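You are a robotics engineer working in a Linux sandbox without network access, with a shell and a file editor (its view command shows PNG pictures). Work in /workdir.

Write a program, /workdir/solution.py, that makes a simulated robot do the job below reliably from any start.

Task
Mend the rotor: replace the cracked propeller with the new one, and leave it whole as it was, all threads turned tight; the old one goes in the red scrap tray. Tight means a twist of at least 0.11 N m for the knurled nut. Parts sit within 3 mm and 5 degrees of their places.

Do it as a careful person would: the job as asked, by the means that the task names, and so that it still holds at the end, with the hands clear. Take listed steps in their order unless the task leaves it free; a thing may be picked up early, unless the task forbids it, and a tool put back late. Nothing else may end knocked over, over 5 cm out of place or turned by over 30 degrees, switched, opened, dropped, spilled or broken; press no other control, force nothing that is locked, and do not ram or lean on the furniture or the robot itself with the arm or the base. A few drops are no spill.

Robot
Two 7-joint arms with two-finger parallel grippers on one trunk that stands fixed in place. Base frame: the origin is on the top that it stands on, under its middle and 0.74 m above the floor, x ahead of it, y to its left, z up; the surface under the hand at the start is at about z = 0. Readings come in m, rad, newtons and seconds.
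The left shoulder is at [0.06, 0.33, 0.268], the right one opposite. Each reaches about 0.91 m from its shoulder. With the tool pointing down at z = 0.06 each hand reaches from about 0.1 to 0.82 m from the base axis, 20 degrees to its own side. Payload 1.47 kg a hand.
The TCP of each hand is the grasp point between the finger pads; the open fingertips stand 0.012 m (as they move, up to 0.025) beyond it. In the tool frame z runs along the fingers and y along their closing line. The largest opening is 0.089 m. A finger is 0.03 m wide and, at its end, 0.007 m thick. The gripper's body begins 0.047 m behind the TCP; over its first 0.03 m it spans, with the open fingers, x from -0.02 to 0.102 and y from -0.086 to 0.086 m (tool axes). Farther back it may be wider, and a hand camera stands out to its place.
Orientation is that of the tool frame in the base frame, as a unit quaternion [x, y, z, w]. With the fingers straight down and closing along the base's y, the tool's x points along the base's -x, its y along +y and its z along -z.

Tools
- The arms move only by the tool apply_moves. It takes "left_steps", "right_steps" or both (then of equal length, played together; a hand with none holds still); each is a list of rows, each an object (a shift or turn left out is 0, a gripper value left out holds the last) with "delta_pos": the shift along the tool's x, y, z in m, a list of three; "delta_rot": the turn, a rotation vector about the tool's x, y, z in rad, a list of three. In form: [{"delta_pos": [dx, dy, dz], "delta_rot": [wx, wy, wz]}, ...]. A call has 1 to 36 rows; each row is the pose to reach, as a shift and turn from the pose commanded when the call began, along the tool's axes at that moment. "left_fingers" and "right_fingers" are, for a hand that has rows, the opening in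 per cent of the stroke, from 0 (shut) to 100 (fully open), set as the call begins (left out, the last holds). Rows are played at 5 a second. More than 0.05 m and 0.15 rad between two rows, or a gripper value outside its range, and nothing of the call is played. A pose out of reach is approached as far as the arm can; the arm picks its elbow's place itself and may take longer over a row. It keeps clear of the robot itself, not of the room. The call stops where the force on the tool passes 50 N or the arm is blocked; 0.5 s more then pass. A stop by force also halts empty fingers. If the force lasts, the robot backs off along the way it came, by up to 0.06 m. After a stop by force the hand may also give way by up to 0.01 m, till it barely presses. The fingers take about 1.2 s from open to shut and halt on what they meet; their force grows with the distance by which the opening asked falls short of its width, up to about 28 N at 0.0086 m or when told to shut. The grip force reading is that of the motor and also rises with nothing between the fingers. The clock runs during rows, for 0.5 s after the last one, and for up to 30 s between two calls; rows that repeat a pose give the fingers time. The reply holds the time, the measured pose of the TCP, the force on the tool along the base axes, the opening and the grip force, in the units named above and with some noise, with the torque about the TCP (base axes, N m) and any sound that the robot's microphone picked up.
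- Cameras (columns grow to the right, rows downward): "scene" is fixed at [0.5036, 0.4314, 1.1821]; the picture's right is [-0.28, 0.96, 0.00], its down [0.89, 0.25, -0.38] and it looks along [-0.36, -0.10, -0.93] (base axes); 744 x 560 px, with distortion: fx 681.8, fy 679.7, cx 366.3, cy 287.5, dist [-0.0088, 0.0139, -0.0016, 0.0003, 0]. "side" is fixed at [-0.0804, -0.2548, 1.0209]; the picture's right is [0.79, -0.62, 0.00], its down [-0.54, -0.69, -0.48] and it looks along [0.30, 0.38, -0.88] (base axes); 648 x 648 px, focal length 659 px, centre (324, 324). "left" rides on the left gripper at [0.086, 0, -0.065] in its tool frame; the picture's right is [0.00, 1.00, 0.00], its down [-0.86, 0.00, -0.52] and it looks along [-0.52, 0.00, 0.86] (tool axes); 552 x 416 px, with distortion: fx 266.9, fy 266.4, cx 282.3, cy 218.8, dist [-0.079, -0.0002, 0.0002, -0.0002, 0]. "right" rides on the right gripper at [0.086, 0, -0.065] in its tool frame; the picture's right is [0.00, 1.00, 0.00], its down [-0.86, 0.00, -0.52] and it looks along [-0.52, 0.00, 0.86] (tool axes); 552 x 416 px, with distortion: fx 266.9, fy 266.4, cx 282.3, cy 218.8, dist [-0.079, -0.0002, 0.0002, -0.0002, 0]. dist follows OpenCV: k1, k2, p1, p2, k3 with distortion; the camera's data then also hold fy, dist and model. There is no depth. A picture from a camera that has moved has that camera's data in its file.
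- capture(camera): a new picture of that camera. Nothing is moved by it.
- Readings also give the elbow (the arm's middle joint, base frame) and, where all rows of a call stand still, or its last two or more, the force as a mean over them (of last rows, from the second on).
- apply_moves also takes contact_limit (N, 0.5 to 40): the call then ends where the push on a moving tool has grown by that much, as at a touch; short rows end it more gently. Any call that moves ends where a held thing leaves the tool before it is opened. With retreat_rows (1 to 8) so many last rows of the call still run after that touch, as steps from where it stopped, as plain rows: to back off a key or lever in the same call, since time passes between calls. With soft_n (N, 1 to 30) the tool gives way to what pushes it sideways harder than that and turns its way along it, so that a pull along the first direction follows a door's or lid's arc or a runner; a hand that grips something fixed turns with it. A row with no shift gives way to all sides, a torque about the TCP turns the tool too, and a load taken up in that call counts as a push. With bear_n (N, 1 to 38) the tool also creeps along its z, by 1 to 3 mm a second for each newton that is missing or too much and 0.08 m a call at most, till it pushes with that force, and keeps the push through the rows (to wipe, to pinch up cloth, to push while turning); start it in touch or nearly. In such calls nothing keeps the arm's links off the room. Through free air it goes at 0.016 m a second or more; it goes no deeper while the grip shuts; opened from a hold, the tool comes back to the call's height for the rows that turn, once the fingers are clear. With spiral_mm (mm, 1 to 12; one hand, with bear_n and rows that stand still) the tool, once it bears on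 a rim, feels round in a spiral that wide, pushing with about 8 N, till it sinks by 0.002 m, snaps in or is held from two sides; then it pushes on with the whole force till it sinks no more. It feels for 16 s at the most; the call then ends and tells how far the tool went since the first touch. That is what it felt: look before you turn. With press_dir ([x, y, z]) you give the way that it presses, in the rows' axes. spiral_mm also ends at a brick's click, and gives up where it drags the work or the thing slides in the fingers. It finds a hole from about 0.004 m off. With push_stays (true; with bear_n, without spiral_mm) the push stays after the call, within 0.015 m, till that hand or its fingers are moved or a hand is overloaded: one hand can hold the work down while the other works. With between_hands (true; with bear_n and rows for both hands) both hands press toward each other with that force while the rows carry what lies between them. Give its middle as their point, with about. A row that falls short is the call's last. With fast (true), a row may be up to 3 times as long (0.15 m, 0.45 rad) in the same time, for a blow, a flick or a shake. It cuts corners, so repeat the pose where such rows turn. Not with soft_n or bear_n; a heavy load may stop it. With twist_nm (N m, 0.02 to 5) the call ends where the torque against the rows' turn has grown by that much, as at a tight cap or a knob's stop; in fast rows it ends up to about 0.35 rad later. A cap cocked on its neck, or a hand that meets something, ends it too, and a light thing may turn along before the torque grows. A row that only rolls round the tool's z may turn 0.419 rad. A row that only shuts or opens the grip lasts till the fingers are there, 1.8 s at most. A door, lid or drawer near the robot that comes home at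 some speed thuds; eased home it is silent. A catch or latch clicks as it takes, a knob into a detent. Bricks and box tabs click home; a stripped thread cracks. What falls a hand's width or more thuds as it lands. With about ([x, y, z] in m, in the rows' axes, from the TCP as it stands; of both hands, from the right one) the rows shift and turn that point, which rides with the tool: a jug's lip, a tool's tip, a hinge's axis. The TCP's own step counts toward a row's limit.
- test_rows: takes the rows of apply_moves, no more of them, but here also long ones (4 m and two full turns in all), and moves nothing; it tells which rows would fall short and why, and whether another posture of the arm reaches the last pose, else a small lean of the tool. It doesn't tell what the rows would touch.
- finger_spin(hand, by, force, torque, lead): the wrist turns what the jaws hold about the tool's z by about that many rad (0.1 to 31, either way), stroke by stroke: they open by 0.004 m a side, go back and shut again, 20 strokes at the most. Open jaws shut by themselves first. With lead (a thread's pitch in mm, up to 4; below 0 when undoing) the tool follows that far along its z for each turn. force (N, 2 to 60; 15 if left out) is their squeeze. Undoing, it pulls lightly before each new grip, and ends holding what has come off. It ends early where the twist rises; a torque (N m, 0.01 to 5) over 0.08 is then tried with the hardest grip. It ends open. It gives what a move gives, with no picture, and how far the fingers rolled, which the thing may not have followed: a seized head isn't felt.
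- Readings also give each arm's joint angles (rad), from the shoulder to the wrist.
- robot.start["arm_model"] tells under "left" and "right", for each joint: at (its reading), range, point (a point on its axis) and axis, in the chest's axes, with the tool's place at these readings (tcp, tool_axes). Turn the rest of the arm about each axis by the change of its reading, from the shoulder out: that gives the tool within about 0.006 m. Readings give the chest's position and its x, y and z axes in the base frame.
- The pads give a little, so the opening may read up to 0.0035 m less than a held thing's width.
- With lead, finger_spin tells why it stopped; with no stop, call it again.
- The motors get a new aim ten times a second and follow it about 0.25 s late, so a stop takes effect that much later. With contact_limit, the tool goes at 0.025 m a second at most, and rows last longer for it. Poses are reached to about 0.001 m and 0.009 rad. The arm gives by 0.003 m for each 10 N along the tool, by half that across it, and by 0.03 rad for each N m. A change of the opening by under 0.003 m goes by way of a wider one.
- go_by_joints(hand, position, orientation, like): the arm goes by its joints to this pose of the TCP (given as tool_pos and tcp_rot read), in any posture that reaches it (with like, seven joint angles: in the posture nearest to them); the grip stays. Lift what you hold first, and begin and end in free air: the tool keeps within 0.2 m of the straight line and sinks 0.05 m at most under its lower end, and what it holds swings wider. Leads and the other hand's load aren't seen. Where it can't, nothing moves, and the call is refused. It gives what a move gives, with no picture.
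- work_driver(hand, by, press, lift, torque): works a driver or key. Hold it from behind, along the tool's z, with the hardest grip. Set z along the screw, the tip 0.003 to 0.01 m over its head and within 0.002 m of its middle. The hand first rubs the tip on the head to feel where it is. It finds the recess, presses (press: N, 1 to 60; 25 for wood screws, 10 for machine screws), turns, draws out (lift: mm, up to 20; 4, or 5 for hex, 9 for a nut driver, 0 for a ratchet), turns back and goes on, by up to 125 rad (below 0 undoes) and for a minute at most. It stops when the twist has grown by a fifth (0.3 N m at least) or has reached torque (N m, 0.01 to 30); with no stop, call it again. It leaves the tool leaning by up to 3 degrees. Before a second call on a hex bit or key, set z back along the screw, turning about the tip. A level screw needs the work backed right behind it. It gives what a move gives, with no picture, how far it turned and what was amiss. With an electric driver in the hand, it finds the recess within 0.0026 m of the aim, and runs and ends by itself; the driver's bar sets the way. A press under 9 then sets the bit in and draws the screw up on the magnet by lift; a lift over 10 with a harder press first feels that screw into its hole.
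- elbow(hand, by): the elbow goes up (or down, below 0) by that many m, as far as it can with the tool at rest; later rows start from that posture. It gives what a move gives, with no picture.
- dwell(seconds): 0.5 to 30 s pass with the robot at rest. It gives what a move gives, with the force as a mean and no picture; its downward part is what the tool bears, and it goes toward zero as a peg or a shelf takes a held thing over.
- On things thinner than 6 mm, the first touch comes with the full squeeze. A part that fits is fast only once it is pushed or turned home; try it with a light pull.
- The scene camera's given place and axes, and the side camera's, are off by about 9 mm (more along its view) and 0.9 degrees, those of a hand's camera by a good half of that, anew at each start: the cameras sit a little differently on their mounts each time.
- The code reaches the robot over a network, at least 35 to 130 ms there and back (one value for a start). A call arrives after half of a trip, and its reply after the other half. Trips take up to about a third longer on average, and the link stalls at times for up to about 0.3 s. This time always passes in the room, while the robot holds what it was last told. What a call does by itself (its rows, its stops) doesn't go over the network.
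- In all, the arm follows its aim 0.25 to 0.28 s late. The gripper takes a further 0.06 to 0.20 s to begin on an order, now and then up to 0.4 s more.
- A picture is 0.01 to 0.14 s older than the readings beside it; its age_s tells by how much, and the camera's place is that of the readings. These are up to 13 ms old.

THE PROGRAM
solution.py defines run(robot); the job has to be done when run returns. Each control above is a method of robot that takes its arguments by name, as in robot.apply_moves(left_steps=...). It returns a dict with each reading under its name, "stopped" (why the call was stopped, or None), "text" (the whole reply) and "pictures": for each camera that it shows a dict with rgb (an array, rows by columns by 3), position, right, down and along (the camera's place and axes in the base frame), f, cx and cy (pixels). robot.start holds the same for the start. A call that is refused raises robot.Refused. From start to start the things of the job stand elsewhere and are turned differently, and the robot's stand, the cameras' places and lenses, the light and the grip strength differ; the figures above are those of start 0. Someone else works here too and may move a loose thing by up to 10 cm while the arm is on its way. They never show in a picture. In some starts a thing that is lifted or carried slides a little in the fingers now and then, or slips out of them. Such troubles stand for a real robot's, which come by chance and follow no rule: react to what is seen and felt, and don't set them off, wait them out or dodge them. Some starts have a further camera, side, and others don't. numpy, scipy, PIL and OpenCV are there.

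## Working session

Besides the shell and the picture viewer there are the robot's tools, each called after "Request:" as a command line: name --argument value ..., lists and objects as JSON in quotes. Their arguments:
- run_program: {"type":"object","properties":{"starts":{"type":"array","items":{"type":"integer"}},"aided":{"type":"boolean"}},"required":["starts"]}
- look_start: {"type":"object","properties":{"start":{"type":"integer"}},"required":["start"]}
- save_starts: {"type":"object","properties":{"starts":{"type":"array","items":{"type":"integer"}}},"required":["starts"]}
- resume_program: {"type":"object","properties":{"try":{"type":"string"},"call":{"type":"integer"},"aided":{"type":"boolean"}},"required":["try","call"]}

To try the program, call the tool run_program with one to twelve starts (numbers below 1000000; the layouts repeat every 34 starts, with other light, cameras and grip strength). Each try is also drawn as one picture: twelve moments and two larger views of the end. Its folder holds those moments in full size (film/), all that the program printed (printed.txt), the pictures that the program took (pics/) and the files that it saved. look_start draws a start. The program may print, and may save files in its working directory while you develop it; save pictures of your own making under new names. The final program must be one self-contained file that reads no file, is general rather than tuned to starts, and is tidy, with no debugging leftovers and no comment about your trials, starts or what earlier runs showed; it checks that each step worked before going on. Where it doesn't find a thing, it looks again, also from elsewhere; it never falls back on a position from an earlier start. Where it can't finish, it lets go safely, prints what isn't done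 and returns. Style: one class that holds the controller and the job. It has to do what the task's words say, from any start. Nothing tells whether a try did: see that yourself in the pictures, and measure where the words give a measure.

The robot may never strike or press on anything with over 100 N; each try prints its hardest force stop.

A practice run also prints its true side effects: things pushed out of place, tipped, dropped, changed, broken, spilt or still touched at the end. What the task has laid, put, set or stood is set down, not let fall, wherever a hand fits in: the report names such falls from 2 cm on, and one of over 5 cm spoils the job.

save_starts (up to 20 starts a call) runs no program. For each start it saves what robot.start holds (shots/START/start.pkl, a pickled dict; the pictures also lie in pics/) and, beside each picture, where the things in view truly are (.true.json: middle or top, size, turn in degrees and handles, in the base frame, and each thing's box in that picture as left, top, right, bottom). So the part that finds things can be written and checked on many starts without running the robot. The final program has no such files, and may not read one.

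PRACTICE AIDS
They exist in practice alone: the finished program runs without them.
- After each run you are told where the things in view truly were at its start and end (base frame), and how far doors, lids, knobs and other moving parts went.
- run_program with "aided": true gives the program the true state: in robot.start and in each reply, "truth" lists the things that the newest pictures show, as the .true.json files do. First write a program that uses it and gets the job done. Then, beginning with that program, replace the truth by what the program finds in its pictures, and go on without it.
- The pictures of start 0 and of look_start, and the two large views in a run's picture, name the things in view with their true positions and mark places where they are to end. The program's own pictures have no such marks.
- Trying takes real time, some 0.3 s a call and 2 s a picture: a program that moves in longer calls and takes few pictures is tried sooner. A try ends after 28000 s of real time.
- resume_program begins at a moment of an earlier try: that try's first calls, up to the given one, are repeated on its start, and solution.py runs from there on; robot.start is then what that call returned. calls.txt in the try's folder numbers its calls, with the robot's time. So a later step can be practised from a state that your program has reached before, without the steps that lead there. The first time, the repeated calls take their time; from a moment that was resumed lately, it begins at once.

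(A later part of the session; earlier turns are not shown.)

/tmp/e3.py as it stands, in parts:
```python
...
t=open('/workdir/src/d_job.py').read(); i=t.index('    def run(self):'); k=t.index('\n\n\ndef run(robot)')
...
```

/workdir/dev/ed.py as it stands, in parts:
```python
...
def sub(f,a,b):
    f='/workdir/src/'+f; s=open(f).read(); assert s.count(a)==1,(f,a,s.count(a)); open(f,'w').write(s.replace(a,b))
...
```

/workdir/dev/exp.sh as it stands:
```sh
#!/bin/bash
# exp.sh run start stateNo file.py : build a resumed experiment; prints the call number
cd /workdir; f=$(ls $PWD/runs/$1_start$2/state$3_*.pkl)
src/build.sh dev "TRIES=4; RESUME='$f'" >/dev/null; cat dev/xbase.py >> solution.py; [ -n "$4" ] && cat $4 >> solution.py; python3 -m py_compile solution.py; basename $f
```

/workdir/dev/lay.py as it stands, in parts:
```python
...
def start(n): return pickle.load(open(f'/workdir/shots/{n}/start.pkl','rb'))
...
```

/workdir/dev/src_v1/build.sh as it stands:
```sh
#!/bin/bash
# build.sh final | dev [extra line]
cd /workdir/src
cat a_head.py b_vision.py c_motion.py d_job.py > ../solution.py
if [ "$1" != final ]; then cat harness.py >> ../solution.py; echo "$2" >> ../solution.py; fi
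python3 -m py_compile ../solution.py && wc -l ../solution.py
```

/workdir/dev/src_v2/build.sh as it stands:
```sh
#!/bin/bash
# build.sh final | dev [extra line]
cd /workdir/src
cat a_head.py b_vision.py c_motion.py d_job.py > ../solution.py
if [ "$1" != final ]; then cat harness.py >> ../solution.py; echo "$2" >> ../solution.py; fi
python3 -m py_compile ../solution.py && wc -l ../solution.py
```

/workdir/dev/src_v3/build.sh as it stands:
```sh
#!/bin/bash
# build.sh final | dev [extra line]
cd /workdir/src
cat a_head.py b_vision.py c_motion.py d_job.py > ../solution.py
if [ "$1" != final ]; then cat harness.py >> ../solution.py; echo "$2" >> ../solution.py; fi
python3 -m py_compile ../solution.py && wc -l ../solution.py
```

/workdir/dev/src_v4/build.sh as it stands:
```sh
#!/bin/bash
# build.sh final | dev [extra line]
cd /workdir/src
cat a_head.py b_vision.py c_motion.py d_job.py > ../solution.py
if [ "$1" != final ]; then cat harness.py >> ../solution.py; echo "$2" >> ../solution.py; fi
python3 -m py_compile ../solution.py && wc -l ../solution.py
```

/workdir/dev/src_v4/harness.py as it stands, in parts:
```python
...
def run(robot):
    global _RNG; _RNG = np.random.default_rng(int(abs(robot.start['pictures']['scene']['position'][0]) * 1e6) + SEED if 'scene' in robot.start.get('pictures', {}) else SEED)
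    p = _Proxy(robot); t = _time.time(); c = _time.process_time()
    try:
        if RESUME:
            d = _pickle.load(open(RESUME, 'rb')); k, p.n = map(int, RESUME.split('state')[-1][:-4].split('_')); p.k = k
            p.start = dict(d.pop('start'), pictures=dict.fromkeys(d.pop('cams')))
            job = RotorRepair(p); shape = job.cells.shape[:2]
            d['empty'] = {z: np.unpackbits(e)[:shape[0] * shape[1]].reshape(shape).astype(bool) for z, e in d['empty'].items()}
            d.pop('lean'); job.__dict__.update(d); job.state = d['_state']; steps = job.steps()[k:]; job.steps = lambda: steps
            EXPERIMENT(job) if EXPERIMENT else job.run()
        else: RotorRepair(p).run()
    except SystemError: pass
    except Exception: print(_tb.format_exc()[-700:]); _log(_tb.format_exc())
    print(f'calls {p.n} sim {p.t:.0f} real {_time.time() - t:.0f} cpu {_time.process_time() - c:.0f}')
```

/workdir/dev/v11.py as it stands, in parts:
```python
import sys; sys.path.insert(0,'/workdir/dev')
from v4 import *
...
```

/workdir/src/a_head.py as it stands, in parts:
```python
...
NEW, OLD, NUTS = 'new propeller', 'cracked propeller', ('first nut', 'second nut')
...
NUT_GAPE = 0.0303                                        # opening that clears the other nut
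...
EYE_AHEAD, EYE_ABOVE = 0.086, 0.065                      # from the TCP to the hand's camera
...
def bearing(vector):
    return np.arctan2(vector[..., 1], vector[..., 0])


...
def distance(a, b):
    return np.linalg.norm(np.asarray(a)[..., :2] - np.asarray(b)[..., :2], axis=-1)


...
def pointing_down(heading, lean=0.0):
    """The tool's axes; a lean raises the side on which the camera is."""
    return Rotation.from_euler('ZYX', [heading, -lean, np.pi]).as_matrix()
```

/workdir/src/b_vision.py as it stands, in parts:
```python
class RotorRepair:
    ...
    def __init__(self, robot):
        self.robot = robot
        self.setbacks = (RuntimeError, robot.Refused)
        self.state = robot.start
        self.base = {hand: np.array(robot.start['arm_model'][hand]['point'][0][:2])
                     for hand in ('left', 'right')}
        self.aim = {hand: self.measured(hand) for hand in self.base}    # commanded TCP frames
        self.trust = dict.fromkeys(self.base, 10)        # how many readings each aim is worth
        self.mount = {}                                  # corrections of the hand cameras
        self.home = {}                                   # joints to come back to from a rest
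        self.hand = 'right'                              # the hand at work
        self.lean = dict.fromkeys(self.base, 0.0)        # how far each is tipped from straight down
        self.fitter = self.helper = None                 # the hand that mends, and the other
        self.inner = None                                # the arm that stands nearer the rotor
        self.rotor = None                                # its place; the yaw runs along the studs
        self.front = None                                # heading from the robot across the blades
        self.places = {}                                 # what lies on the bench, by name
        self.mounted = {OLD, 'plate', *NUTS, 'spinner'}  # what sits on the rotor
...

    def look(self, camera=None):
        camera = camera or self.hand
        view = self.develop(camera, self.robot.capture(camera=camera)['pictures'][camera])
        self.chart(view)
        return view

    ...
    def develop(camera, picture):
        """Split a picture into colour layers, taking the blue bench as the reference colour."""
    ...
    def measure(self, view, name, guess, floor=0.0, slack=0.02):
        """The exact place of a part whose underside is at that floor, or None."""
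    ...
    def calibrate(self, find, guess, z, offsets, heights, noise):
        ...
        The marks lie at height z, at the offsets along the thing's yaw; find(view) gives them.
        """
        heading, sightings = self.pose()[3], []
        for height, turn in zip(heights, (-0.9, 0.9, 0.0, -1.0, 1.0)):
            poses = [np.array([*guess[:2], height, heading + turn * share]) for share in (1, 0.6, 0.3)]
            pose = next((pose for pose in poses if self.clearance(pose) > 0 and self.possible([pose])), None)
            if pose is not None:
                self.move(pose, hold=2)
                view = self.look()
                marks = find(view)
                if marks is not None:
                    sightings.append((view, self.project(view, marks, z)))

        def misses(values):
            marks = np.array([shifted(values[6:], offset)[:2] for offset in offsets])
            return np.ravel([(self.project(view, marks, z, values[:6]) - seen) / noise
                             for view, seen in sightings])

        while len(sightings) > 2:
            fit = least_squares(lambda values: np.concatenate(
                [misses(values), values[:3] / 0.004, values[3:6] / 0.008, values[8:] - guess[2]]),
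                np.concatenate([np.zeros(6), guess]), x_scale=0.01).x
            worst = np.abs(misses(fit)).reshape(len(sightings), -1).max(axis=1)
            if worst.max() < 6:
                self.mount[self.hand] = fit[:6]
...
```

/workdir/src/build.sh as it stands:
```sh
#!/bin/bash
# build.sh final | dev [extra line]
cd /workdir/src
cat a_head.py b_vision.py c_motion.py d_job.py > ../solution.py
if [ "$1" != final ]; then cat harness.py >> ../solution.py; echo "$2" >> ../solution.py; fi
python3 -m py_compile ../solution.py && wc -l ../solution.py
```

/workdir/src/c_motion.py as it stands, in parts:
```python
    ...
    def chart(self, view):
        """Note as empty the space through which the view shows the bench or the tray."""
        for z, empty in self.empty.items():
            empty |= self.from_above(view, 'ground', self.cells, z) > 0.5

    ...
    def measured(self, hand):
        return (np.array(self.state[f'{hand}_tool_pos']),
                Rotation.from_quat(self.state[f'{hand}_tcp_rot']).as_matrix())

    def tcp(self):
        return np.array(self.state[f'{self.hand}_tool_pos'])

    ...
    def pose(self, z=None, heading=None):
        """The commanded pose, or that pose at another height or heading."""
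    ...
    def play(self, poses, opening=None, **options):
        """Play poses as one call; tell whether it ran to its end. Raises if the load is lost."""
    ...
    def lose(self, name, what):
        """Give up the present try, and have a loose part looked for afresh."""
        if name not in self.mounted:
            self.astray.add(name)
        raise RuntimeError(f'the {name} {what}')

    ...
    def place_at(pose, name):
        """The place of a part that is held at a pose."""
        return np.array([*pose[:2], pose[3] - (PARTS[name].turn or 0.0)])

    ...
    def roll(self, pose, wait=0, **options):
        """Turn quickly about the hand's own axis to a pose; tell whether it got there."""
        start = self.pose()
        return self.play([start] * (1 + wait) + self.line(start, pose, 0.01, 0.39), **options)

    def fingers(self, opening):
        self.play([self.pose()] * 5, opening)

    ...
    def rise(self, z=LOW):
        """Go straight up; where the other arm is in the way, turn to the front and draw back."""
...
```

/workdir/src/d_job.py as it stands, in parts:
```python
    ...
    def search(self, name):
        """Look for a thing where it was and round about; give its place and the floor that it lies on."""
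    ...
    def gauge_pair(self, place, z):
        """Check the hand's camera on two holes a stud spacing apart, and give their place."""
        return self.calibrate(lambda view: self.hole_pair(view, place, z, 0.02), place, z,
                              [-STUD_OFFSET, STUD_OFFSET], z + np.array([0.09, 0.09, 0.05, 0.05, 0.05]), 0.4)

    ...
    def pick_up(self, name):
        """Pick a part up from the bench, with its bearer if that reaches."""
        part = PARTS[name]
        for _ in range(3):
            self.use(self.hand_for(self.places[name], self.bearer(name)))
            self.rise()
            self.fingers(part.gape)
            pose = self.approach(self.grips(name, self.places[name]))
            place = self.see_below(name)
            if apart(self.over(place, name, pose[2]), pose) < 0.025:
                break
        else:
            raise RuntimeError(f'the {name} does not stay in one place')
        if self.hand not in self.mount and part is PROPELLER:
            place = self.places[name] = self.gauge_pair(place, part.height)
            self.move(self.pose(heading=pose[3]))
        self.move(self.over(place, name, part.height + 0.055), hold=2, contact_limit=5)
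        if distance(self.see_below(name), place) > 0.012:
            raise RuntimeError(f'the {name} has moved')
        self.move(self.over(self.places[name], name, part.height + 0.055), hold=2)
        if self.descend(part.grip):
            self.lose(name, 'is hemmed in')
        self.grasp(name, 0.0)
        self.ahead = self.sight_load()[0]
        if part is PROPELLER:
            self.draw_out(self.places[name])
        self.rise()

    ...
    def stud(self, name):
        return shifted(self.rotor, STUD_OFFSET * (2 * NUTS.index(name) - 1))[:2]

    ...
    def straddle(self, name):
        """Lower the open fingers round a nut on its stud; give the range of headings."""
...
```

```bash
cd /workdir; cat dev/ed.py; cat > /tmp/e1.py <<'E'
import sys; sys.path.insert(0,'/workdir/dev')
from ed import *
sub('b_vision.py', """        self.mount = {}                                  # corrections of the hand cameras
""", """        self.eye = {hand: self.eye_offset(hand) for hand in self.base}
        self.mount = {}                                  # corrections of the hand cameras
""")
sub('b_vision.py', """    def look(self, camera=None):
        camera = camera or self.hand
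        view = self.develop(camera, self.robot.capture(camera=camera)['pictures'][camera])
        self.chart(view)
""", """    def eye_offset(self, hand):
        \"\"\"The way from the TCP to the hand's camera, in that camera's axes.\"\"\"
        picture = self.robot.start['pictures'][hand]
        axes = np.array([picture['right'], picture['down'], picture['along']])
        return axes @ (picture['position'] - self.measured(hand)[0])

    def look(self, camera=None):
        \"\"\"A new view. A hand's camera is placed by the arm's readings, which the moves go by too.\"\"\"
        camera = camera or self.hand
        view = self.develop(camera, self.robot.capture(camera=camera)['pictures'][camera])
        if camera in self.eye:
            view.position = self.measured(camera)[0] + self.eye[camera] @ view.axes
        self.chart(view)
""")
sub('d_job.py', """        view = self.look()
        floor = view.position[2] - EYE_ABOVE - self.lift
        slack = 0.005 if name in NUTS else 0.02
        place = self.measure(view, name, self.place_at(self.pose(), name), floor, slack)
        if place is None:
            self.lose(name, 'does not sit well in the fingers')
        axes = pointing_down(bearing(view.axes[0]) + np.pi / 2)[:2, :2]
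        return (place[:2] - view.position[:2]) @ axes + [EYE_AHEAD, 0]
""", """        tcp, axes = self.measured(self.hand)
        slack = 0.005 if name in NUTS else 0.02
        place = self.measure(self.look(), name, self.place_at(self.pose(), name), tcp[2] - self.lift, slack)
        if place is None:
            self.lose(name, 'does not sit well in the fingers')
        return (place[:2] - tcp[:2]) @ axes[:2, :2]
""")
sub('d_job.py', """            place = self.places[name] = self.gauge_pair(place, part.height)
""", """            with suppress(RuntimeError):                 # a cramped hand makes do with a rough sight
                place = self.places[name] = self.gauge_pair(place, part.height)
""")
sub('harness.py', """p.start = dict(d.pop('start'), pictures=dict.fromkeys(d.pop('cams')))""",
"""p.start = st = dict(d.pop('start'), pictures=dict.fromkeys(d.pop('cams')))
            for h in ('left', 'right'):
                A = Rotation.from_quat(st[h + '_tcp_rot']).as_matrix()
                st['pictures'][h] = dict(position=st[h + '_tool_pos'] + A @ [0.0862, 0, -0.0653], right=A @ [0, 1, 0], down=A @ [-0.856, 0, -0.517], along=A @ [-0.517, 0, 0.856])""")
sub('harness.py', "d.pop('lean'); job", "d.pop('lean', 0); job")
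E
python3 /tmp/e1.py; dev/exp.sh 059 120 10 dev/x_flip.py
```

```text
import re
def sub(f,a,b):
    f='/workdir/src/'+f; s=open(f).read(); assert s.count(a)==1,(f,a,s.count(a)); open(f,'w').write(s.replace(a,b))
def method(f,name,new):
    """replace a whole method"""
    f='/workdir/src/'+f; s=open(f).read()
    m=re.search(r'(    @staticmethod\n)?    def '+name+r'\(.*?(?=\n\n    (def|@|#) |\n\n    @|\n\n\n|\Z)',s,re.S); assert m,name
    rest=s[m.end():]
    if not new.strip(): rest=rest[2:]
    open(f,'w').write(s[:m.start()]+new.strip('\n')+(rest if rest else '\n\n'))
state10_380.pkl
```

Request:
resume_program --try "059_start120" --call 380 --aided true

```text
start 120: the program ran to its end; ended at 1180 s after 340 calls; force stops 0; side effects: none; picture: runs/065_start120/film.png
truly, at the start (base frame, m): new propeller middle [0.254, -0.045, 0.007], turned -175.0 degrees; spinner middle [0.195, 0.25, 0.091], turned -90.0 degrees; cracked propeller middle [0.195, 0.25, 0.049], turned -90.0 degrees; red scrap tray top [0.276, 0.665, 0.004], turned -72.0 degrees; rotor leaflet middle [0.52, 0.219, 0.133], turned -85.0 degrees; scrap tray middle [0.276, 0.665, 0.015], turned -72.0 degrees
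truly, at the end (base frame, m): new propeller middle [0.195, 0.25, 0.049], turned -90.0 degrees; clamp plate middle [0.38, 0.059, 0.004], turned 90.0 degrees; knurled nut middle [0.201, 0.02, 0.01], turned -109.0 degrees; knurled nut middle [0.262, 0.041, 0.01], turned -17.0 degrees; spinner middle [0.302, 0.12, 0.028], turned -144.0 degrees; cracked propeller middle [0.279, 0.668, 0.011], turned -72.0 degrees; red scrap tray top [0.276, 0.665, 0.004], turned -72.0 degrees; rotor leaflet middle [0.52, 0.219, 0.133], turned -85.0 degrees
left new propeller
new [([0.307, -0.059, 0.007], 179.0, 180)]
Trying again: the new propeller is not between the fingers.
new [([0.195, 0.25, 0.049], -90.0, 0)]
[ 0.75  0.85  0.81  0.76  0.8   0.    0.    0.    0.    0.02 -0.    0.66  0.78  0.83]
calls 720 sim 1179 real 688 cpu 20
```

```bash
cd /workdir; grep -n "!! \|>> flip\|passed\|would meet\|blocked" runs/065_start120/log.txt | cut -c1-260
```

```text
81:>> flip new propeller
209:!! grasp: RuntimeError the new propeller is not between the fingers
280:>> flip new propeller
```

View /workdir/runs/065_start120/film.png

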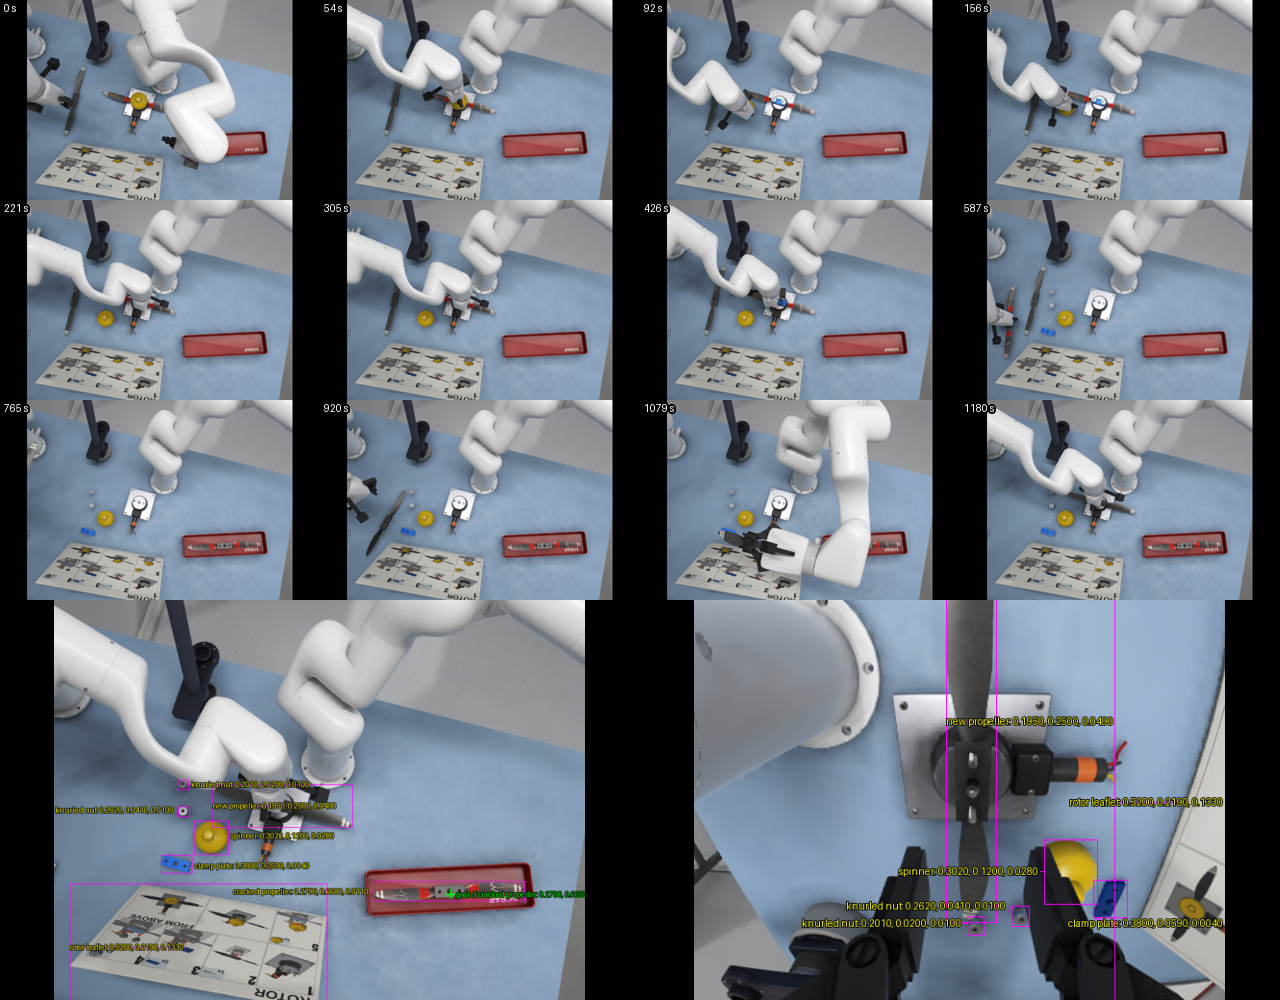

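```bash
cd /workdir; sed -n 81,150p runs/065_start120/log.txt | cut -c1-150 | awk 'NR%2==1'; echo ...; sed -n 190,212p runs/065_start120/log.txt | cut -c1-210; python3 - <<'E'
import re,numpy as np
m=0
for l in open('/workdir/runs/065_start120/log.txt'):
    k=re.search(r' F \[(.*?)\]',l)
    if k:
        f=np.linalg.norm(eval('['+k[1]+']'))
        if f>6: print(round(f,1), l[:150].strip())
E
```

```text
>> flip new propeller
#431 t=765 R n=5  [0.3405, -0.0589, 0.4591] psi -0.1 F [0.5, -0.8, -0.9] Mz -0.01 op 0.0259  q 0.64 -0.21 0.10 1.59 E 0.05 -0.33 0.57
#433 t=769 R n=8  [0.398, 0.0644, 0.4614] psi 90.2 F [-0.1, -0.3, -0.1] Mz 0.05 op 0.0259  q 0.72 0.32 0.21 0.95 E 0.16 -0.23 0.53
#435 t=771 R n=1  [0.3981, 0.0647, 0.4616] psi 90.4 F [0.6, 0.3, 0.4] Mz 0.0 op 0.0259  q 0.60 0.08 0.20 1.33 E 0.12 -0.28 0.56
#437 t=772 R n=1  [0.3982, 0.0651, 0.4619] psi 90.4 F [-0.8, -1.3, -0.6] Mz -0.02 op 0.0259  q 0.55 -0.08 0.15 1.60 E 0.08 -0.31 0.57
#439 t=774 R n=1  [0.3984, 0.0638, 0.4616] psi 90.3 F [0.4, 0.0, -0.7] Mz 0.03 op 0.0259  q 0.54 -0.20 0.09 1.82 E 0.05 -0.33 0.56
#441 t=776 R n=1  [0.3984, 0.064, 0.4615] psi 90.6 F [0.1, -0.5, -0.4] Mz 0.02 op 0.0259  q 0.62 -0.28 -0.02 2.00 E 0.03 -0.35 0.57
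#443 t=777 R n=1  [0.3985, 0.0645, 0.4615] psi 90.3 F [-0.8, 0.7, 0.9] Mz -0.05 op 0.0259  q 0.67 -0.32 -0.09 2.14 E 0.03 -0.36 0.56
#445 t=779 R n=1  [0.3984, 0.0648, 0.4607] psi 89.0 F [-0.8, 0.1, -0.6] Mz 0.03 op 0.0259  q 0.70 -0.32 -0.15 2.24 E 0.03 -0.36 0.56
#447 t=784 go_byL n=0  [0.352, 0.4738, 0.4193] psi -179.9 F [0.4, -0.4, 0.8] Mz 0.0 op 0.0434  q -0.85 -0.48 0.27 1.93 E 0.01 0.26 0.55
#450 t=786 elbowL n=0 {'by': 0.2} [0.3519, 0.4738, 0.4193] psi -179.9 F [0.2, 0.5, 0.9] Mz 0.0 op 0.0544 ['left hand out of reach, approached as far a
#452 t=790 L n=6  [0.3669, 0.4029, 0.419] psi 89.8 F [0.2, -0.7, 0.2] Mz 0.0 op 0.0544  q -0.44 -0.50 0.14 1.96 E -0.02 0.28 0.55
#454 t=793 L n=2  [0.3758, 0.3702, 0.493] psi 45.0 F [0.6, 0.4, 0.0] Mz 0.01 op 0.0544  q -0.25 -0.38 0.08 1.63 E 0.00 0.31 0.56
#456 t=796 L n=6  [0.3917, 0.2976, 0.4933] psi -44.9 F [-0.6, -0.3, 0.8] Mz -0.01 op 0.0544  q 0.09 -0.33 0.01 1.59 E 0.01 0.33 0.56
#458 t=800 L n=1  [0.4001, 0.2629, 0.4942] psi -89.9 F [0.0, -0.1, -0.4] Mz -0.01 op 0.0544  q 0.22 -0.31 -0.08 1.58 E 0.02 0.34 0.56
#460 t=801 L n=1  [0.3999, 0.2626, 0.4945] psi -90.1 F [-0.4, -0.2, -0.1] Mz -0.02 op 0.0544  q 0.21 -0.35 -0.20 1.66 E 0.01 0.35 0.56
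#462 t=803 L n=1  [0.4002, 0.2624, 0.4946] psi -90.3 F [0.8, 0.4, -0.6] Mz 0.02 op 0.0544  q 0.20 -0.37 -0.31 1.74 E 0.00 0.36 0.56
#464 t=805 L n=1  [0.3999, 0.2627, 0.4939] psi -89.8 F [0.5, -0.6, -0.3] Mz 0.02 op 0.0544  q 0.20 -0.39 -0.42 1.85 E -0.00 0.36 0.56
#466 t=806 L n=1  [0.3998, 0.2637, 0.4941] psi -90.2 F [0.0, 0.1, -0.5] Mz -0.01 op 0.0544  q 0.17 -0.39 -0.49 1.95 E -0.00 0.36 0.56
#468 t=808 L n=1  [0.3993, 0.263, 0.4943] psi -91.4 F [0.1, 0.2, -0.5] Mz 0.0 op 0.0544  q 0.18 -0.38 -0.58 2.07 E -0.00 0.37 0.56
#470 t=810 L n=1  [0.3997, 0.2634, 0.4947] psi -101.3 F [-0.4, 0.2, 0.6] Mz 0.01 op 0.0544  q 0.20 -0.35 -0.65 2.18 E 0.01 0.38 0.56
#472 t=819 L n=5 {'f': 0.0} [0.3993, 0.1019, 0.4953] psi -71.6 F [-2.2, -0.4, -0.4] Mz -0.01 op 0.026  q 0.31 -0.48 -0.29 2.35 E -0.02 0.37 0.55
#474 t=823 L n=5  [0.4005, 0.2623, 0.4924] psi -90.0 F [0.5, 0.2, 0.4] Mz -0.02 op 0.026  q 0.20 -0.35 -0.65 2.18 E 0.01 0.38 0.56
#476 t=825 R n=1  [0.3988, 0.0649, 0.461] psi 90.6 F [-0.9, 0.2, 0.5] Mz 0.01 op 0.0536  q 0.69 -0.32 -0.12 2.19 E 0.03 -0.36 0.56
#478 t=827 R n=1  [0.3984, 0.0642, 0.4619] psi 90.9 F [-0.3, 0.3, 0.0] Mz 0.0 op 0.0536  q 0.64 -0.30 -0.05 2.08 E 0.03 -0.35 0.56
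#480 t=828 R n=1  [0.3989, 0.0638, 0.4613] psi 90.3 F [0.5, 0.0, -0.7] Mz 0.0 op 0.0536  q 0.60 -0.24 0.02 1.92 E 0.04 -0.34 0.56
#482 t=830 R n=1  [0.3982, 0.0639, 0.461] psi 90.2 F [-0.2, -0.2, 0.3] Mz -0.02 op 0.0536  q 0.58 -0.15 0.08 1.73 E 0.07 -0.32 0.57
#484 t=832 R n=1  [0.3993, 0.0646, 0.4613] psi 90.0 F [-0.1, -0.9, -0.2] Mz 0.01 op 0.0536  q 0.60 -0.01 0.14 1.48 E 0.09 -0.30 0.56
#486 t=833 R n=1  [0.3989, 0.0643, 0.4616] psi 90.0 F [-0.3, -0.2, 1.0] Mz 0.01 op 0.0536  q 0.67 0.18 0.19 1.16 E 0.14 -0.26 0.54
#489 t=836 R n=5  [0.4627, -0.0729, 0.4618] psi 52.1 F [-0.3, 1.0, 0.0] Mz 0.0 op 0.0536  q 0.53 0.12 0.04 1.22 E 0.13 -0.28 0.55
#491 t=839 R n=7  [0.5251, -0.2115, 0.4019] psi 14.4 F [-0.5, -0.8, 0.4] Mz 0.02 op 0.0536  q 0.36 0.04 -0.11 1.50 E 0.12 -0.31 0.56
#493 t=841 L n=1  [0.4004, 0.2631, 0.4935] psi -89.6 F [-0.8, -0.5, 0.5] Mz -0.01 op 0.026  q 0.18 -0.37 -0.58 2.07 E 0.00 0.37 0.56
#495 t=843 L n=1  [0.4002, 0.2635, 0.4943] psi -90.4 F [0.6, -0.3, 0.3] Mz 0.04 op 0.026  q 0.17 -0.39 -0.49 1.95 E -0.00 0.37 0.56
#497 t=844 L n=1  [0.4002, 0.2633, 0.4932] psi -89.8 F [-0.1, -0.2, -0.6] Mz 0.01 op 0.026  q 0.17 -0.38 -0.40 1.85 E -0.00 0.36 0.56
#499 t=846 L n=1  [0.3999, 0.2628, 0.4937] psi -90.0 F [0.1, -0.8, -0.5] Mz 0.01 op 0.026  q 0.17 -0.37 -0.29 1.75 E 0.00 0.35 0.56
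...
#529 t=893 R n=5  [0.377, -0.0989, 0.3999] psi 6.9 F [-1.6, -1.5, -0.1] Mz 0.02 op 0.0435  q 0.50 -0.26 0.11 1.82 E 0.04 -0.33 0.57
#530 t=894 R n=3  [0.3798, -0.0995, 0.2851] psi 7.0 F [0.4, -0.3, 0.7] Mz -0.02 op 0.0435  q 0.49 -0.28 0.12 2.17 E 0.03 -0.34 0.56
#531 t=896 R n=3  [0.3802, -0.1018, 0.1713] psi 7.0 F [0.2, 1.0, 0.0] Mz -0.03 op 0.0435  q 0.48 -0.18 0.14 2.41 E 0.05 -0.32 0.57
#532 t=897 R n=5  [0.3059, -0.06, 0.1712] psi -0.6 F [-0.6, 0.3, 0.3] Mz -0.03 op 0.0435  q 0.56 -0.29 0.27 2.50 E 0.02 -0.34 0.56
#533 capture right
   = hole_pair right [ 0.3066 -0.0591 -0.0117] 0.0130 0.0200 -> [[ 0.284  -0.0591] [ 0.3281 -0.0594]]
   = measure right new propeller [ 0.3066 -0.0591 -0.0117] -> [ 0.3061 -0.0592 -0.0064]
   = stripe right [ 0.3061 -0.0592 -0.0064] -> 0.0
#534 t=902 R n=5 {'cl': 5} [0.307, -0.0586, 0.0687] psi -0.1 F [0.2, -0.1, 0.2] Mz 0.0 op 0.0435  q 0.53 -0.04 0.30 2.61 E 0.08 -0.30 0.56
#535 capture right
   = hole_pair right [ 0.3061 -0.0592 -0.0064] 0.0130 0.0200 -> [[ 0.2849 -0.0592] [ 0.3286 -0.0597]]
   = measure right new propeller [ 0.3061 -0.0592 -0.0064] -> [ 0.3067 -0.0595 -0.0128]
   = stripe right [ 0.3067 -0.0595 -0.0128] -> 0.0
#536 t=904 R n=3  [0.307, -0.0586, 0.0688] psi -0.6 F [0.5, 0.7, 1.1] Mz 0.02 op 0.0435  q 0.53 -0.04 0.30 2.61 E 0.08 -0.30 0.56
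#537 t=906 R n=2 {'cl': 5} [0.3065, -0.0599, 0.0312] psi -0.6 F [-0.1, 0.0, 0.2] Mz 0.01 op 0.0435  q 0.53 0.08 0.29 2.63 E 0.12 -0.28 0.56
#538 t=907 R n=3 {'cl': 4} [0.3073, -0.0596, 0.0271] psi -0.6 F [-0.3, -0.8, 0.0] Mz 0.02 op 0.0435  q 0.53 0.10 0.29 2.63 E 0.12 -0.28 0.55
>> grasp new propeller 0.0000
#539 t=910 R n=5 {'f': 0.0} [0.3093, -0.0575, 0.034] psi -0.5 F [-1.6, -3.1, 15.6] Mz 0.06 op 0.0096  q 0.52 0.08 0.30 2.62 E 0.12 -0.28 0.56
#540 t=913 R n=5 {'f': 48.88} [0.3122, -0.0529, 0.042] psi -0.3 F [0.6, 0.1, 0.2] Mz 0.01 op 0.0439  q 0.52 0.06 0.31 2.62 E 0.11 -0.28 0.55
!! grasp: RuntimeError the new propeller is not between the fingers
>> fit new propeller
>> retrieve new propeller
>> grope new propeller
16.0 #539 t=910 R n=5 {'f': 0.0} [0.3093, -0.0575, 0.034] psi -0.5 F [-1.6, -3.1, 15.6] Mz 0.06 op 0.0096  q 0.52 0.08 0.30 2.62 E 0.12 -0.28 0.56
```

```bash
cd /workdir; cat > dev/x_tight.py <<'E'
def EXPERIMENT(job):
    for name in NUTS:
        least, most = job.straddle(name)
        job.roll(job.pose(heading=job.front)); job.play([job.pose()] * 5, 0)
        def yaw():
            job.robot.capture(camera='right')
            return [t['yaw'] for t in job.robot.truth if 'nut' in t['name'] and distance(t['centre'], job.stud(name)) < 0.01]
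        y0 = yaw(); out = []
        for k in range(14):
            job.play([job.pose() - [0, 0, 0, 0.02]] * 4)
            out.append(job.state['right_moment'][2])
            if abs(out[-1]) > 0.19: break
            if abs(out[-1]) > 0.1 and not any(abs(o) > 0.1 for o in out[:-1] if not isinstance(o, list)): print(name, 'yaw before', y0, 'at Mz', out[-1], yaw())
        print(name, 'Mz per 0.02 rad', out, 'yaw', yaw())
        job.fingers(NUT_GAPE); job.rise()
E
ls runs/063_start2017/state1[5-7]*; dev/exp.sh 063 2017 16 dev/x_tight.py
```

```text
runs/063_start2017/state15_593.pkl
runs/063_start2017/state16_607.pkl
runs/063_start2017/state17_632.pkl
state16_607.pkl
```

Request:
resume_program --try "063_start2017" --call 607 --aided true

```text
start 2017: the program ran to its end; ended at 1159 s after 50 calls; force stops 0; side effects: none; picture: runs/066_start2017/film.png
truly, at the start (base frame, m): new propeller middle [0.333, -0.148, 0.007], turned -95.0 degrees; clamp plate middle [0.245, 0.3, 0.059], turned -90.0 degrees; spinner middle [0.245, 0.3, 0.091], turned -90.0 degrees; cracked propeller middle [0.245, 0.3, 0.049], turned -90.0 degrees; red scrap tray top [0.268, 0.69, 0.004], turned -83.0 degrees; rotor leaflet middle [0.507, 0.27, 0.133], turned -84.0 degrees; scrap tray middle [0.268, 0.69, 0.015], turned -83.0 degrees
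truly, at the end (base frame, m): new propeller middle [0.245, 0.301, 0.049], turned -90.0 degrees; clamp plate middle [0.245, 0.3, 0.059], turned -90.0 degrees; knurled nut middle [0.245, 0.322, 0.073], turned -120.0 degrees; knurled nut middle [0.245, 0.278, 0.073], turned -126.0 degrees; spinner middle [0.341, 0.099, 0.028], turned 55.0 degrees; cracked propeller middle [0.274, 0.689, 0.011], turned 97.0 degrees; red scrap tray top [0.268, 0.69, 0.004], turned -83.0 degrees; rotor leaflet middle [0.507, 0.27, 0.133], turned -84.0 degrees; scrap tray middle [0.268, 0.69, 0.015], turned -83.0 degrees
first nut yaw before [-119.0] at Mz 0.14 [-119.0]
first nut Mz per 0.02 rad [0.14, 0.1, 0.09, 0.17, 0.07, 0.11, 0.1, -0.02, -0.02, 0.01, 0.1, 0.12, 0.11, 0.16] yaw [-120.0]
second nut Mz per 0.02 rad [0.2] yaw [-126.0]
calls 657 sim 1159 real 43 cpu 2
```

```bash
cd /workdir; src/build.sh dev; rm -rf dev/src_v5; cp -r src dev/src_v5; grep -n "^TRIES" solution.py
```

```text
1680 ../solution.py
66:TRIES = 8
```

Request:
run_program --starts '[2018,2019,2020,2021,2022,2023,2024,2025,2026,2027,2028,2029]' --aided false

```text
start 2018: the program ran to its end; ended at 1601 s after 921 calls; force stops 0; side effects: none; picture: runs/067_start2018/film.png
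truly, at the start (base frame, m): new propeller middle [0.266, -0.057, 0.007], turned 60.0 degrees; clamp plate middle [0.245, 0.2, 0.059], turned -90.0 degrees; spinner middle [0.245, 0.2, 0.091], turned -90.0 degrees; cracked propeller middle [0.245, 0.2, 0.049], turned -90.0 degrees; red scrap tray top [0.178, 0.613, 0.004], turned -111.0 degrees; rotor leaflet middle [0.515, 0.229, 0.133], turned -80.0 degrees; scrap tray middle [0.178, 0.613, 0.015], turned -111.0 degrees
truly, at the end (base frame, m): new propeller middle [0.245, 0.2, 0.049], turned 90.0 degrees; clamp plate middle [0.245, 0.2, 0.059], turned -90.0 degrees; knurled nut middle [0.245, 0.222, 0.073], turned -21.0 degrees; knurled nut middle [0.245, 0.178, 0.073], turned -23.0 degrees; spinner middle [0.245, 0.2, 0.091], turned -90.0 degrees; cracked propeller middle [0.186, 0.619, 0.011], turned -111.0 degrees; red scrap tray top [0.178, 0.613, 0.004], turned -111.0 degrees; rotor leaflet middle [0.518, 0.231, 0.133], turned -79.0 degrees
Trying again: the new propeller does not show where it was.
Trying again: the new propeller slipped out of the fingers.
The rotor is mended and the cracked propeller lies in the scrap tray.
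calls 921 sim 1601 real 1904 cpu 73

start 2019: the program ran to its end; ended at 1062 s after 566 calls; force stops 0; side effects: none; picture: runs/067_start2019/film.png
truly, at the start (base frame, m): new propeller middle [0.23, 0.022, 0.007], turned -11.0 degrees; spinner middle [0.245, 0.25, 0.091], turned -90.0 degrees; cracked propeller middle [0.245, 0.25, 0.049], turned -90.0 degrees; red scrap tray top [0.3, 0.634, 0.004], turned -82.0 degrees; rotor leaflet middle [0.566, 0.187, 0.133], turned -90.0 degrees; scrap tray middle [0.3, 0.634, 0.015], turned -82.0 degrees
truly, at the end (base frame, m): new propeller middle [0.245, 0.25, 0.049], turned 90.0 degrees; spinner middle [0.245, 0.25, 0.091], turned -91.0 degrees; cracked propeller middle [0.305, 0.634, 0.011], turned -81.0 degrees; red scrap tray top [0.3, 0.634, 0.004], turned -82.0 degrees; rotor leaflet middle [0.566, 0.187, 0.133], turned -90.0 degrees
Trying again: the plate has moved.
The rotor is mended and the cracked propeller lies in the scrap tray.
calls 566 sim 1062 real 1317 cpu 53

start 2020: the program ran to its end; ended at 1051 s after 571 calls; force stops 0; side effects: none; picture: runs/067_start2020/film.png
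truly, at the start (base frame, m): new propeller middle [0.339, -0.09, 0.007], turned 79.0 degrees; spinner middle [0.245, 0.25, 0.091], turned -90.0 degrees; cracked propeller middle [0.245, 0.25, 0.049], turned -90.0 degrees; red scrap tray top [0.159, 0.664, 0.004], turned -79.0 degrees; rotor leaflet middle [0.572, 0.224, 0.133], turned -102.0 degrees
truly, at the end (base frame, m): new propeller middle [0.245, 0.25, 0.049], turned 90.0 degrees; spinner middle [0.245, 0.25, 0.091], turned -90.0 degrees; cracked propeller middle [0.162, 0.665, 0.011], turned 101.0 degrees; red scrap tray top [0.159, 0.664, 0.004], turned -79.0 degrees; rotor leaflet middle [0.572, 0.224, 0.133], turned -102.0 degrees
The rotor is mended and the cracked propeller lies in the scrap tray.
calls 571 sim 1051 real 1309 cpu 52

start 2021: the program ran to its end; ended at 1529 s after 850 calls; force stops 0; side effects: none; picture: runs/067_start2021/film.png
truly, at the start (base frame, m): new propeller middle [0.262, -0.096, 0.007], turned -173.0 degrees; clamp plate middle [0.195, 0.3, 0.059], turned -90.0 degrees; spinner middle [0.195, 0.3, 0.091], turned -90.0 degrees; cracked propeller middle [0.195, 0.3, 0.049], turned -90.0 degrees; red scrap tray top [0.252, 0.675, 0.004], turned -84.0 degrees; rotor leaflet middle [0.527, 0.294, 0.133], turned -102.0 degrees; scrap tray middle [0.252, 0.675, 0.015], turned -84.0 degrees
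truly, at the end (base frame, m): new propeller middle [0.195, 0.3, 0.049], turned -90.0 degrees; knurled nut middle [0.195, 0.278, 0.073], turned 39.0 degrees; spinner middle [0.195, 0.3, 0.091], turned -90.0 degrees; cracked propeller middle [0.256, 0.677, 0.011], turned 96.0 degrees; red scrap tray top [0.252, 0.675, 0.004], turned -84.0 degrees; rotor leaflet middle [0.527, 0.294, 0.133], turned -102.0 degrees; scrap tray middle [0.252, 0.675, 0.015], turned -84.0 degrees
Trying again: the cracked propeller slipped out of the fingers.
Trying again: the first nut is not between the fingers.
Trying again: the arm was stopped on its way.
The rotor is mended and the cracked propeller lies in the scrap tray.
calls 850 sim 1529 real 1792 cpu 72

start 2022: the program ran to its end; ended at 1230 s after 675 calls; force stops 0; side effects: none; picture: runs/067_start2022/film.png
truly, at the start (base frame, m): new propeller middle [0.284, -0.175, 0.007], turned 132.0 degrees; spinner middle [0.245, 0.3, 0.091], turned -90.0 degrees; cracked propeller middle [0.245, 0.3, 0.049], turned -90.0 degrees; red scrap tray top [0.173, 0.722, 0.004], turned -85.0 degrees; rotor leaflet middle [0.526, 0.28, 0.133], turned -89.0 degrees
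truly, at the end (base frame, m): new propeller middle [0.245, 0.3, 0.049], turned -89.0 degrees; knurled nut middle [0.245, 0.322, 0.073], turned 36.0 degrees; spinner middle [0.245, 0.3, 0.091], turned -91.0 degrees; cracked propeller middle [0.176, 0.721, 0.011], turned 95.0 degrees; red scrap tray top [0.173, 0.722, 0.004], turned -85.0 degrees; rotor leaflet middle [0.526, 0.28, 0.133], turned -89.0 degrees; scrap tray middle [0.173, 0.722, 0.015], turned -85.0 degrees
Trying again: the cracked propeller slipped out of the fingers.
The rotor is mended and the cracked propeller lies in the scrap tray.
calls 675 sim 1230 real 1480 cpu 58

start 2023: the program ran to its end; ended at 497 s after 275 calls; force stops 7, the hardest at 55 N; side effects: none; picture: runs/067_start2023/film.png
truly, at the start (base frame, m): new propeller middle [0.211, -0.016, 0.007], turned -98.0 degrees; clamp plate middle [0.195, 0.25, 0.059], turned -90.0 degrees; spinner middle [0.195, 0.25, 0.091], turned -90.0 degrees; cracked propeller middle [0.195, 0.25, 0.049], turned -90.0 degrees; red scrap tray top [0.247, 0.674, 0.004], turned -93.0 degrees; rotor leaflet middle [0.529, 0.326, 0.133], turned -79.0 degrees; scrap tray middle [0.247, 0.674, 0.015], turned -93.0 degrees
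truly, at the end (base frame, m): new propeller middle [0.211, -0.016, 0.007], turned -98.0 degrees; clamp plate middle [0.539, 0.0, 0.004], turned -105.0 degrees; knurled nut middle [0.381, -0.06, 0.01], turned -35.0 degrees; knurled nut middle [0.459, -0.06, 0.01], turned 26.0 degrees; spinner middle [0.44, 0.04, 0.028], turned -99.0 degrees; cracked propeller middle [0.195, 0.25, 0.049], turned -90.0 degrees; red scrap tray top [0.247, 0.674, 0.004], turned -93.0 degrees; rotor leaflet middle [0.529, 0.326, 0.133], turned -79.0 degrees
Trying again: the cracked propeller slipped out of the fingers.
Trying again: the arm was stopped on its way.
Trying again: the arm was stopped on its way.
Trying again: the arm was stopped on its way.
Trying again: the arm was stopped on its way.
Trying again: the arm was stopped on its way.
Trying again: the arm was stopped on its way.
Stopped: the arm was stopped on its way. Not done: take off the cracked propeller; scrap the cracked propeller; fit the new propeller; fit the plate; screw on the first nut; screw on the second nut; tighten the first nut; tighten the second nut; fit the spinner.
calls 275 sim 497 real 518 cpu 32

start 2024: the program ran to its end; ended at 1513 s after 847 calls; force stops 0; side effects: none; picture: runs/067_start2024/film.png
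truly, at the start (base frame, m): new propeller middle [0.254, -0.045, 0.007], turned -175.0 degrees; spinner middle [0.195, 0.25, 0.091], turned -90.0 degrees; cracked propeller middle [0.195, 0.25, 0.049], turned -90.0 degrees; red scrap tray top [0.276, 0.665, 0.004], turned -72.0 degrees; rotor leaflet middle [0.52, 0.219, 0.133], turned -85.0 degrees; scrap tray middle [0.276, 0.665, 0.015], turned -72.0 degrees
truly, at the end (base frame, m): new propeller middle [0.195, 0.25, 0.049], turned -90.0 degrees; knurled nut middle [0.195, 0.272, 0.073], turned 10.0 degrees; knurled nut middle [0.195, 0.228, 0.073], turned 38.0 degrees; spinner middle [0.195, 0.25, 0.091], turned -91.0 degrees; cracked propeller middle [0.28, 0.666, 0.011], turned -72.0 degrees; red scrap tray top [0.276, 0.665, 0.004], turned -72.0 degrees; rotor leaflet middle [0.52, 0.219, 0.133], turned -85.0 degrees
Trying again: the first nut slipped out of the fingers.
The rotor is mended and the cracked propeller lies in the scrap tray.
calls 847 sim 1513 real 1721 cpu 66

start 2025: the program ran to its end; ended at 1090 s after 577 calls; force stops 0; side effects: none; picture: runs/067_start2025/film.png
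truly, at the start (base frame, m): new propeller middle [0.251, 0.155, 0.007], turned -32.0 degrees; clamp plate middle [0.245, 0.3, 0.059], turned -90.0 degrees; spinner middle [0.245, 0.3, 0.091], turned -90.0 degrees; cracked propeller middle [0.245, 0.3, 0.049], turned -90.0 degrees; red scrap tray top [0.261, 0.738, 0.004], turned -71.0 degrees; rotor leaflet middle [0.57, 0.397, 0.133], turned -87.0 degrees
truly, at the end (base frame, m): new propeller middle [0.245, 0.3, 0.049], turned 90.0 degrees; spinner middle [0.245, 0.3, 0.091], turned -94.0 degrees; cracked propeller middle [0.264, 0.742, 0.011], turned 109.0 degrees; red scrap tray top [0.261, 0.738, 0.004], turned -71.0 degrees; rotor leaflet middle [0.57, 0.397, 0.133], turned -87.0 degrees; scrap tray middle [0.261, 0.738, 0.015], turned -71.0 degrees
The rotor is mended and the cracked propeller lies in the scrap tray.
calls 577 sim 1090 real 1323 cpu 51

start 2026: the program ran to its end; ended at 1137 s after 631 calls; force stops 0; side effects: none; picture: runs/067_start2026/film.png
truly, at the start (base frame, m): new propeller middle [0.196, -0.049, 0.007], turned -129.0 degrees; clamp plate middle [0.195, 0.25, 0.059], turned -90.0 degrees; spinner middle [0.195, 0.25, 0.091], turned -90.0 degrees; cracked propeller middle [0.195, 0.25, 0.049], turned -90.0 degrees; red scrap tray top [0.133, 0.654, 0.004], turned -101.0 degrees; rotor leaflet middle [0.509, 0.347, 0.133], turned -99.0 degrees
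truly, at the end (base frame, m): new propeller middle [0.195, 0.25, 0.049], turned -90.0 degrees; knurled nut middle [0.195, 0.228, 0.073], turned 36.0 degrees; spinner middle [0.195, 0.25, 0.091], turned -90.0 degrees; cracked propeller middle [0.137, 0.653, 0.011], turned -100.0 degrees; red scrap tray top [0.133, 0.654, 0.004], turned -101.0 degrees; rotor leaflet middle [0.509, 0.347, 0.133], turned -99.0 degrees
The rotor is mended and the cracked propeller lies in the scrap tray.
calls 631 sim 1137 real 1379 cpu 56

start 2027: the program ran to its end; ended at 1493 s after 843 calls; force stops 0; side effects: none; picture: runs/067_start2027/film.png
truly, at the start (base frame, m): new propeller middle [0.246, -0.031, 0.007], turned -178.0 degrees; spinner middle [0.195, 0.3, 0.091], turned -90.0 degrees; cracked propeller middle [0.195, 0.3, 0.049], turned -90.0 degrees; red scrap tray top [0.176, 0.712, 0.004], turned -93.0 degrees; scrap tray middle [0.176, 0.712, 0.015], turned -93.0 degrees; rotor leaflet middle [0.472, 0.341, 0.133], turned -89.0 degrees; notepad middle [0.59, -0.27, 0.004], turned -96.0 degrees
truly, at the end (base frame, m): new propeller middle [0.195, 0.3, 0.049], turned -90.0 degrees; spinner middle [0.195, 0.3, 0.091], turned -93.0 degrees; cracked propeller middle [0.179, 0.71, 0.011], turned -93.0 degrees; red scrap tray top [0.176, 0.712, 0.004], turned -93.0 degrees; rotor leaflet middle [0.472, 0.341, 0.133], turned -89.0 degrees; scrap tray middle [0.176, 0.712, 0.015], turned -93.0 degrees
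Trying again: the first nut slipped out of the fingers.
Trying again: the second nut slipped out of the fingers.
The rotor is mended and the cracked propeller lies in the scrap tray.
calls 843 sim 1493 real 1776 cpu 70

start 2028: the program ran to its end; ended at 1105 s after 587 calls; force stops 0; side effects: none; picture: runs/067_start2028/film.png
truly, at the start (base frame, m): new propeller middle [0.189, 0.003, 0.007], turned 111.0 degrees; spinner middle [0.245, 0.3, 0.091], turned -90.0 degrees; cracked propeller middle [0.245, 0.3, 0.049], turned -90.0 degrees; red scrap tray top [0.234, 0.733, 0.004], turned -91.0 degrees; rotor leaflet middle [0.509, 0.311, 0.133], turned -91.0 degrees
truly, at the end (base frame, m): new propeller middle [0.245, 0.3, 0.049], turned -90.0 degrees; spinner middle [0.245, 0.3, 0.091], turned -90.0 degrees; cracked propeller middle [0.239, 0.732, 0.011], turned -90.0 degrees; red scrap tray top [0.234, 0.733, 0.004], turned -91.0 degrees; rotor leaflet middle [0.509, 0.311, 0.133], turned -91.0 degrees; scrap tray middle [0.234, 0.733, 0.015], turned -91.0 degrees
The rotor is mended and the cracked propeller lies in the scrap tray.
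calls 587 sim 1104 real 1322 cpu 52

start 2029: the program ran to its end; ended at 1140 s after 655 calls; force stops 0; side effects: none; picture: runs/067_start2029/film.png
truly, at the start (base frame, m): new propeller middle [0.189, -0.141, 0.007], turned 95.0 degrees; spinner middle [0.195, 0.3, 0.091], turned -90.0 degrees; cracked propeller middle [0.195, 0.3, 0.049], turned -90.0 degrees; red scrap tray top [0.234, 0.686, 0.004], turned -79.0 degrees; rotor leaflet middle [0.503, 0.41, 0.133], turned -80.0 degrees
truly, at the end (base frame, m): new propeller middle [0.195, 0.3, 0.049], turned 90.0 degrees; clamp plate middle [0.195, 0.3, 0.059], turned -90.0 degrees; knurled nut middle [0.195, 0.278, 0.073], turned 34.0 degrees; spinner middle [0.195, 0.3, 0.091], turned -91.0 degrees; cracked propeller middle [0.239, 0.689, 0.011], turned -79.0 degrees; red scrap tray top [0.234, 0.686, 0.004], turned -79.0 degrees; rotor leaflet middle [0.503, 0.41, 0.133], turned -80.0 degrees; scrap tray middle [0.234, 0.686, 0.015], turned -79.0 degrees
The rotor is mended and the cracked propeller lies in the scrap tray.
calls 655 sim 1140 real 1395 cpu 57
```

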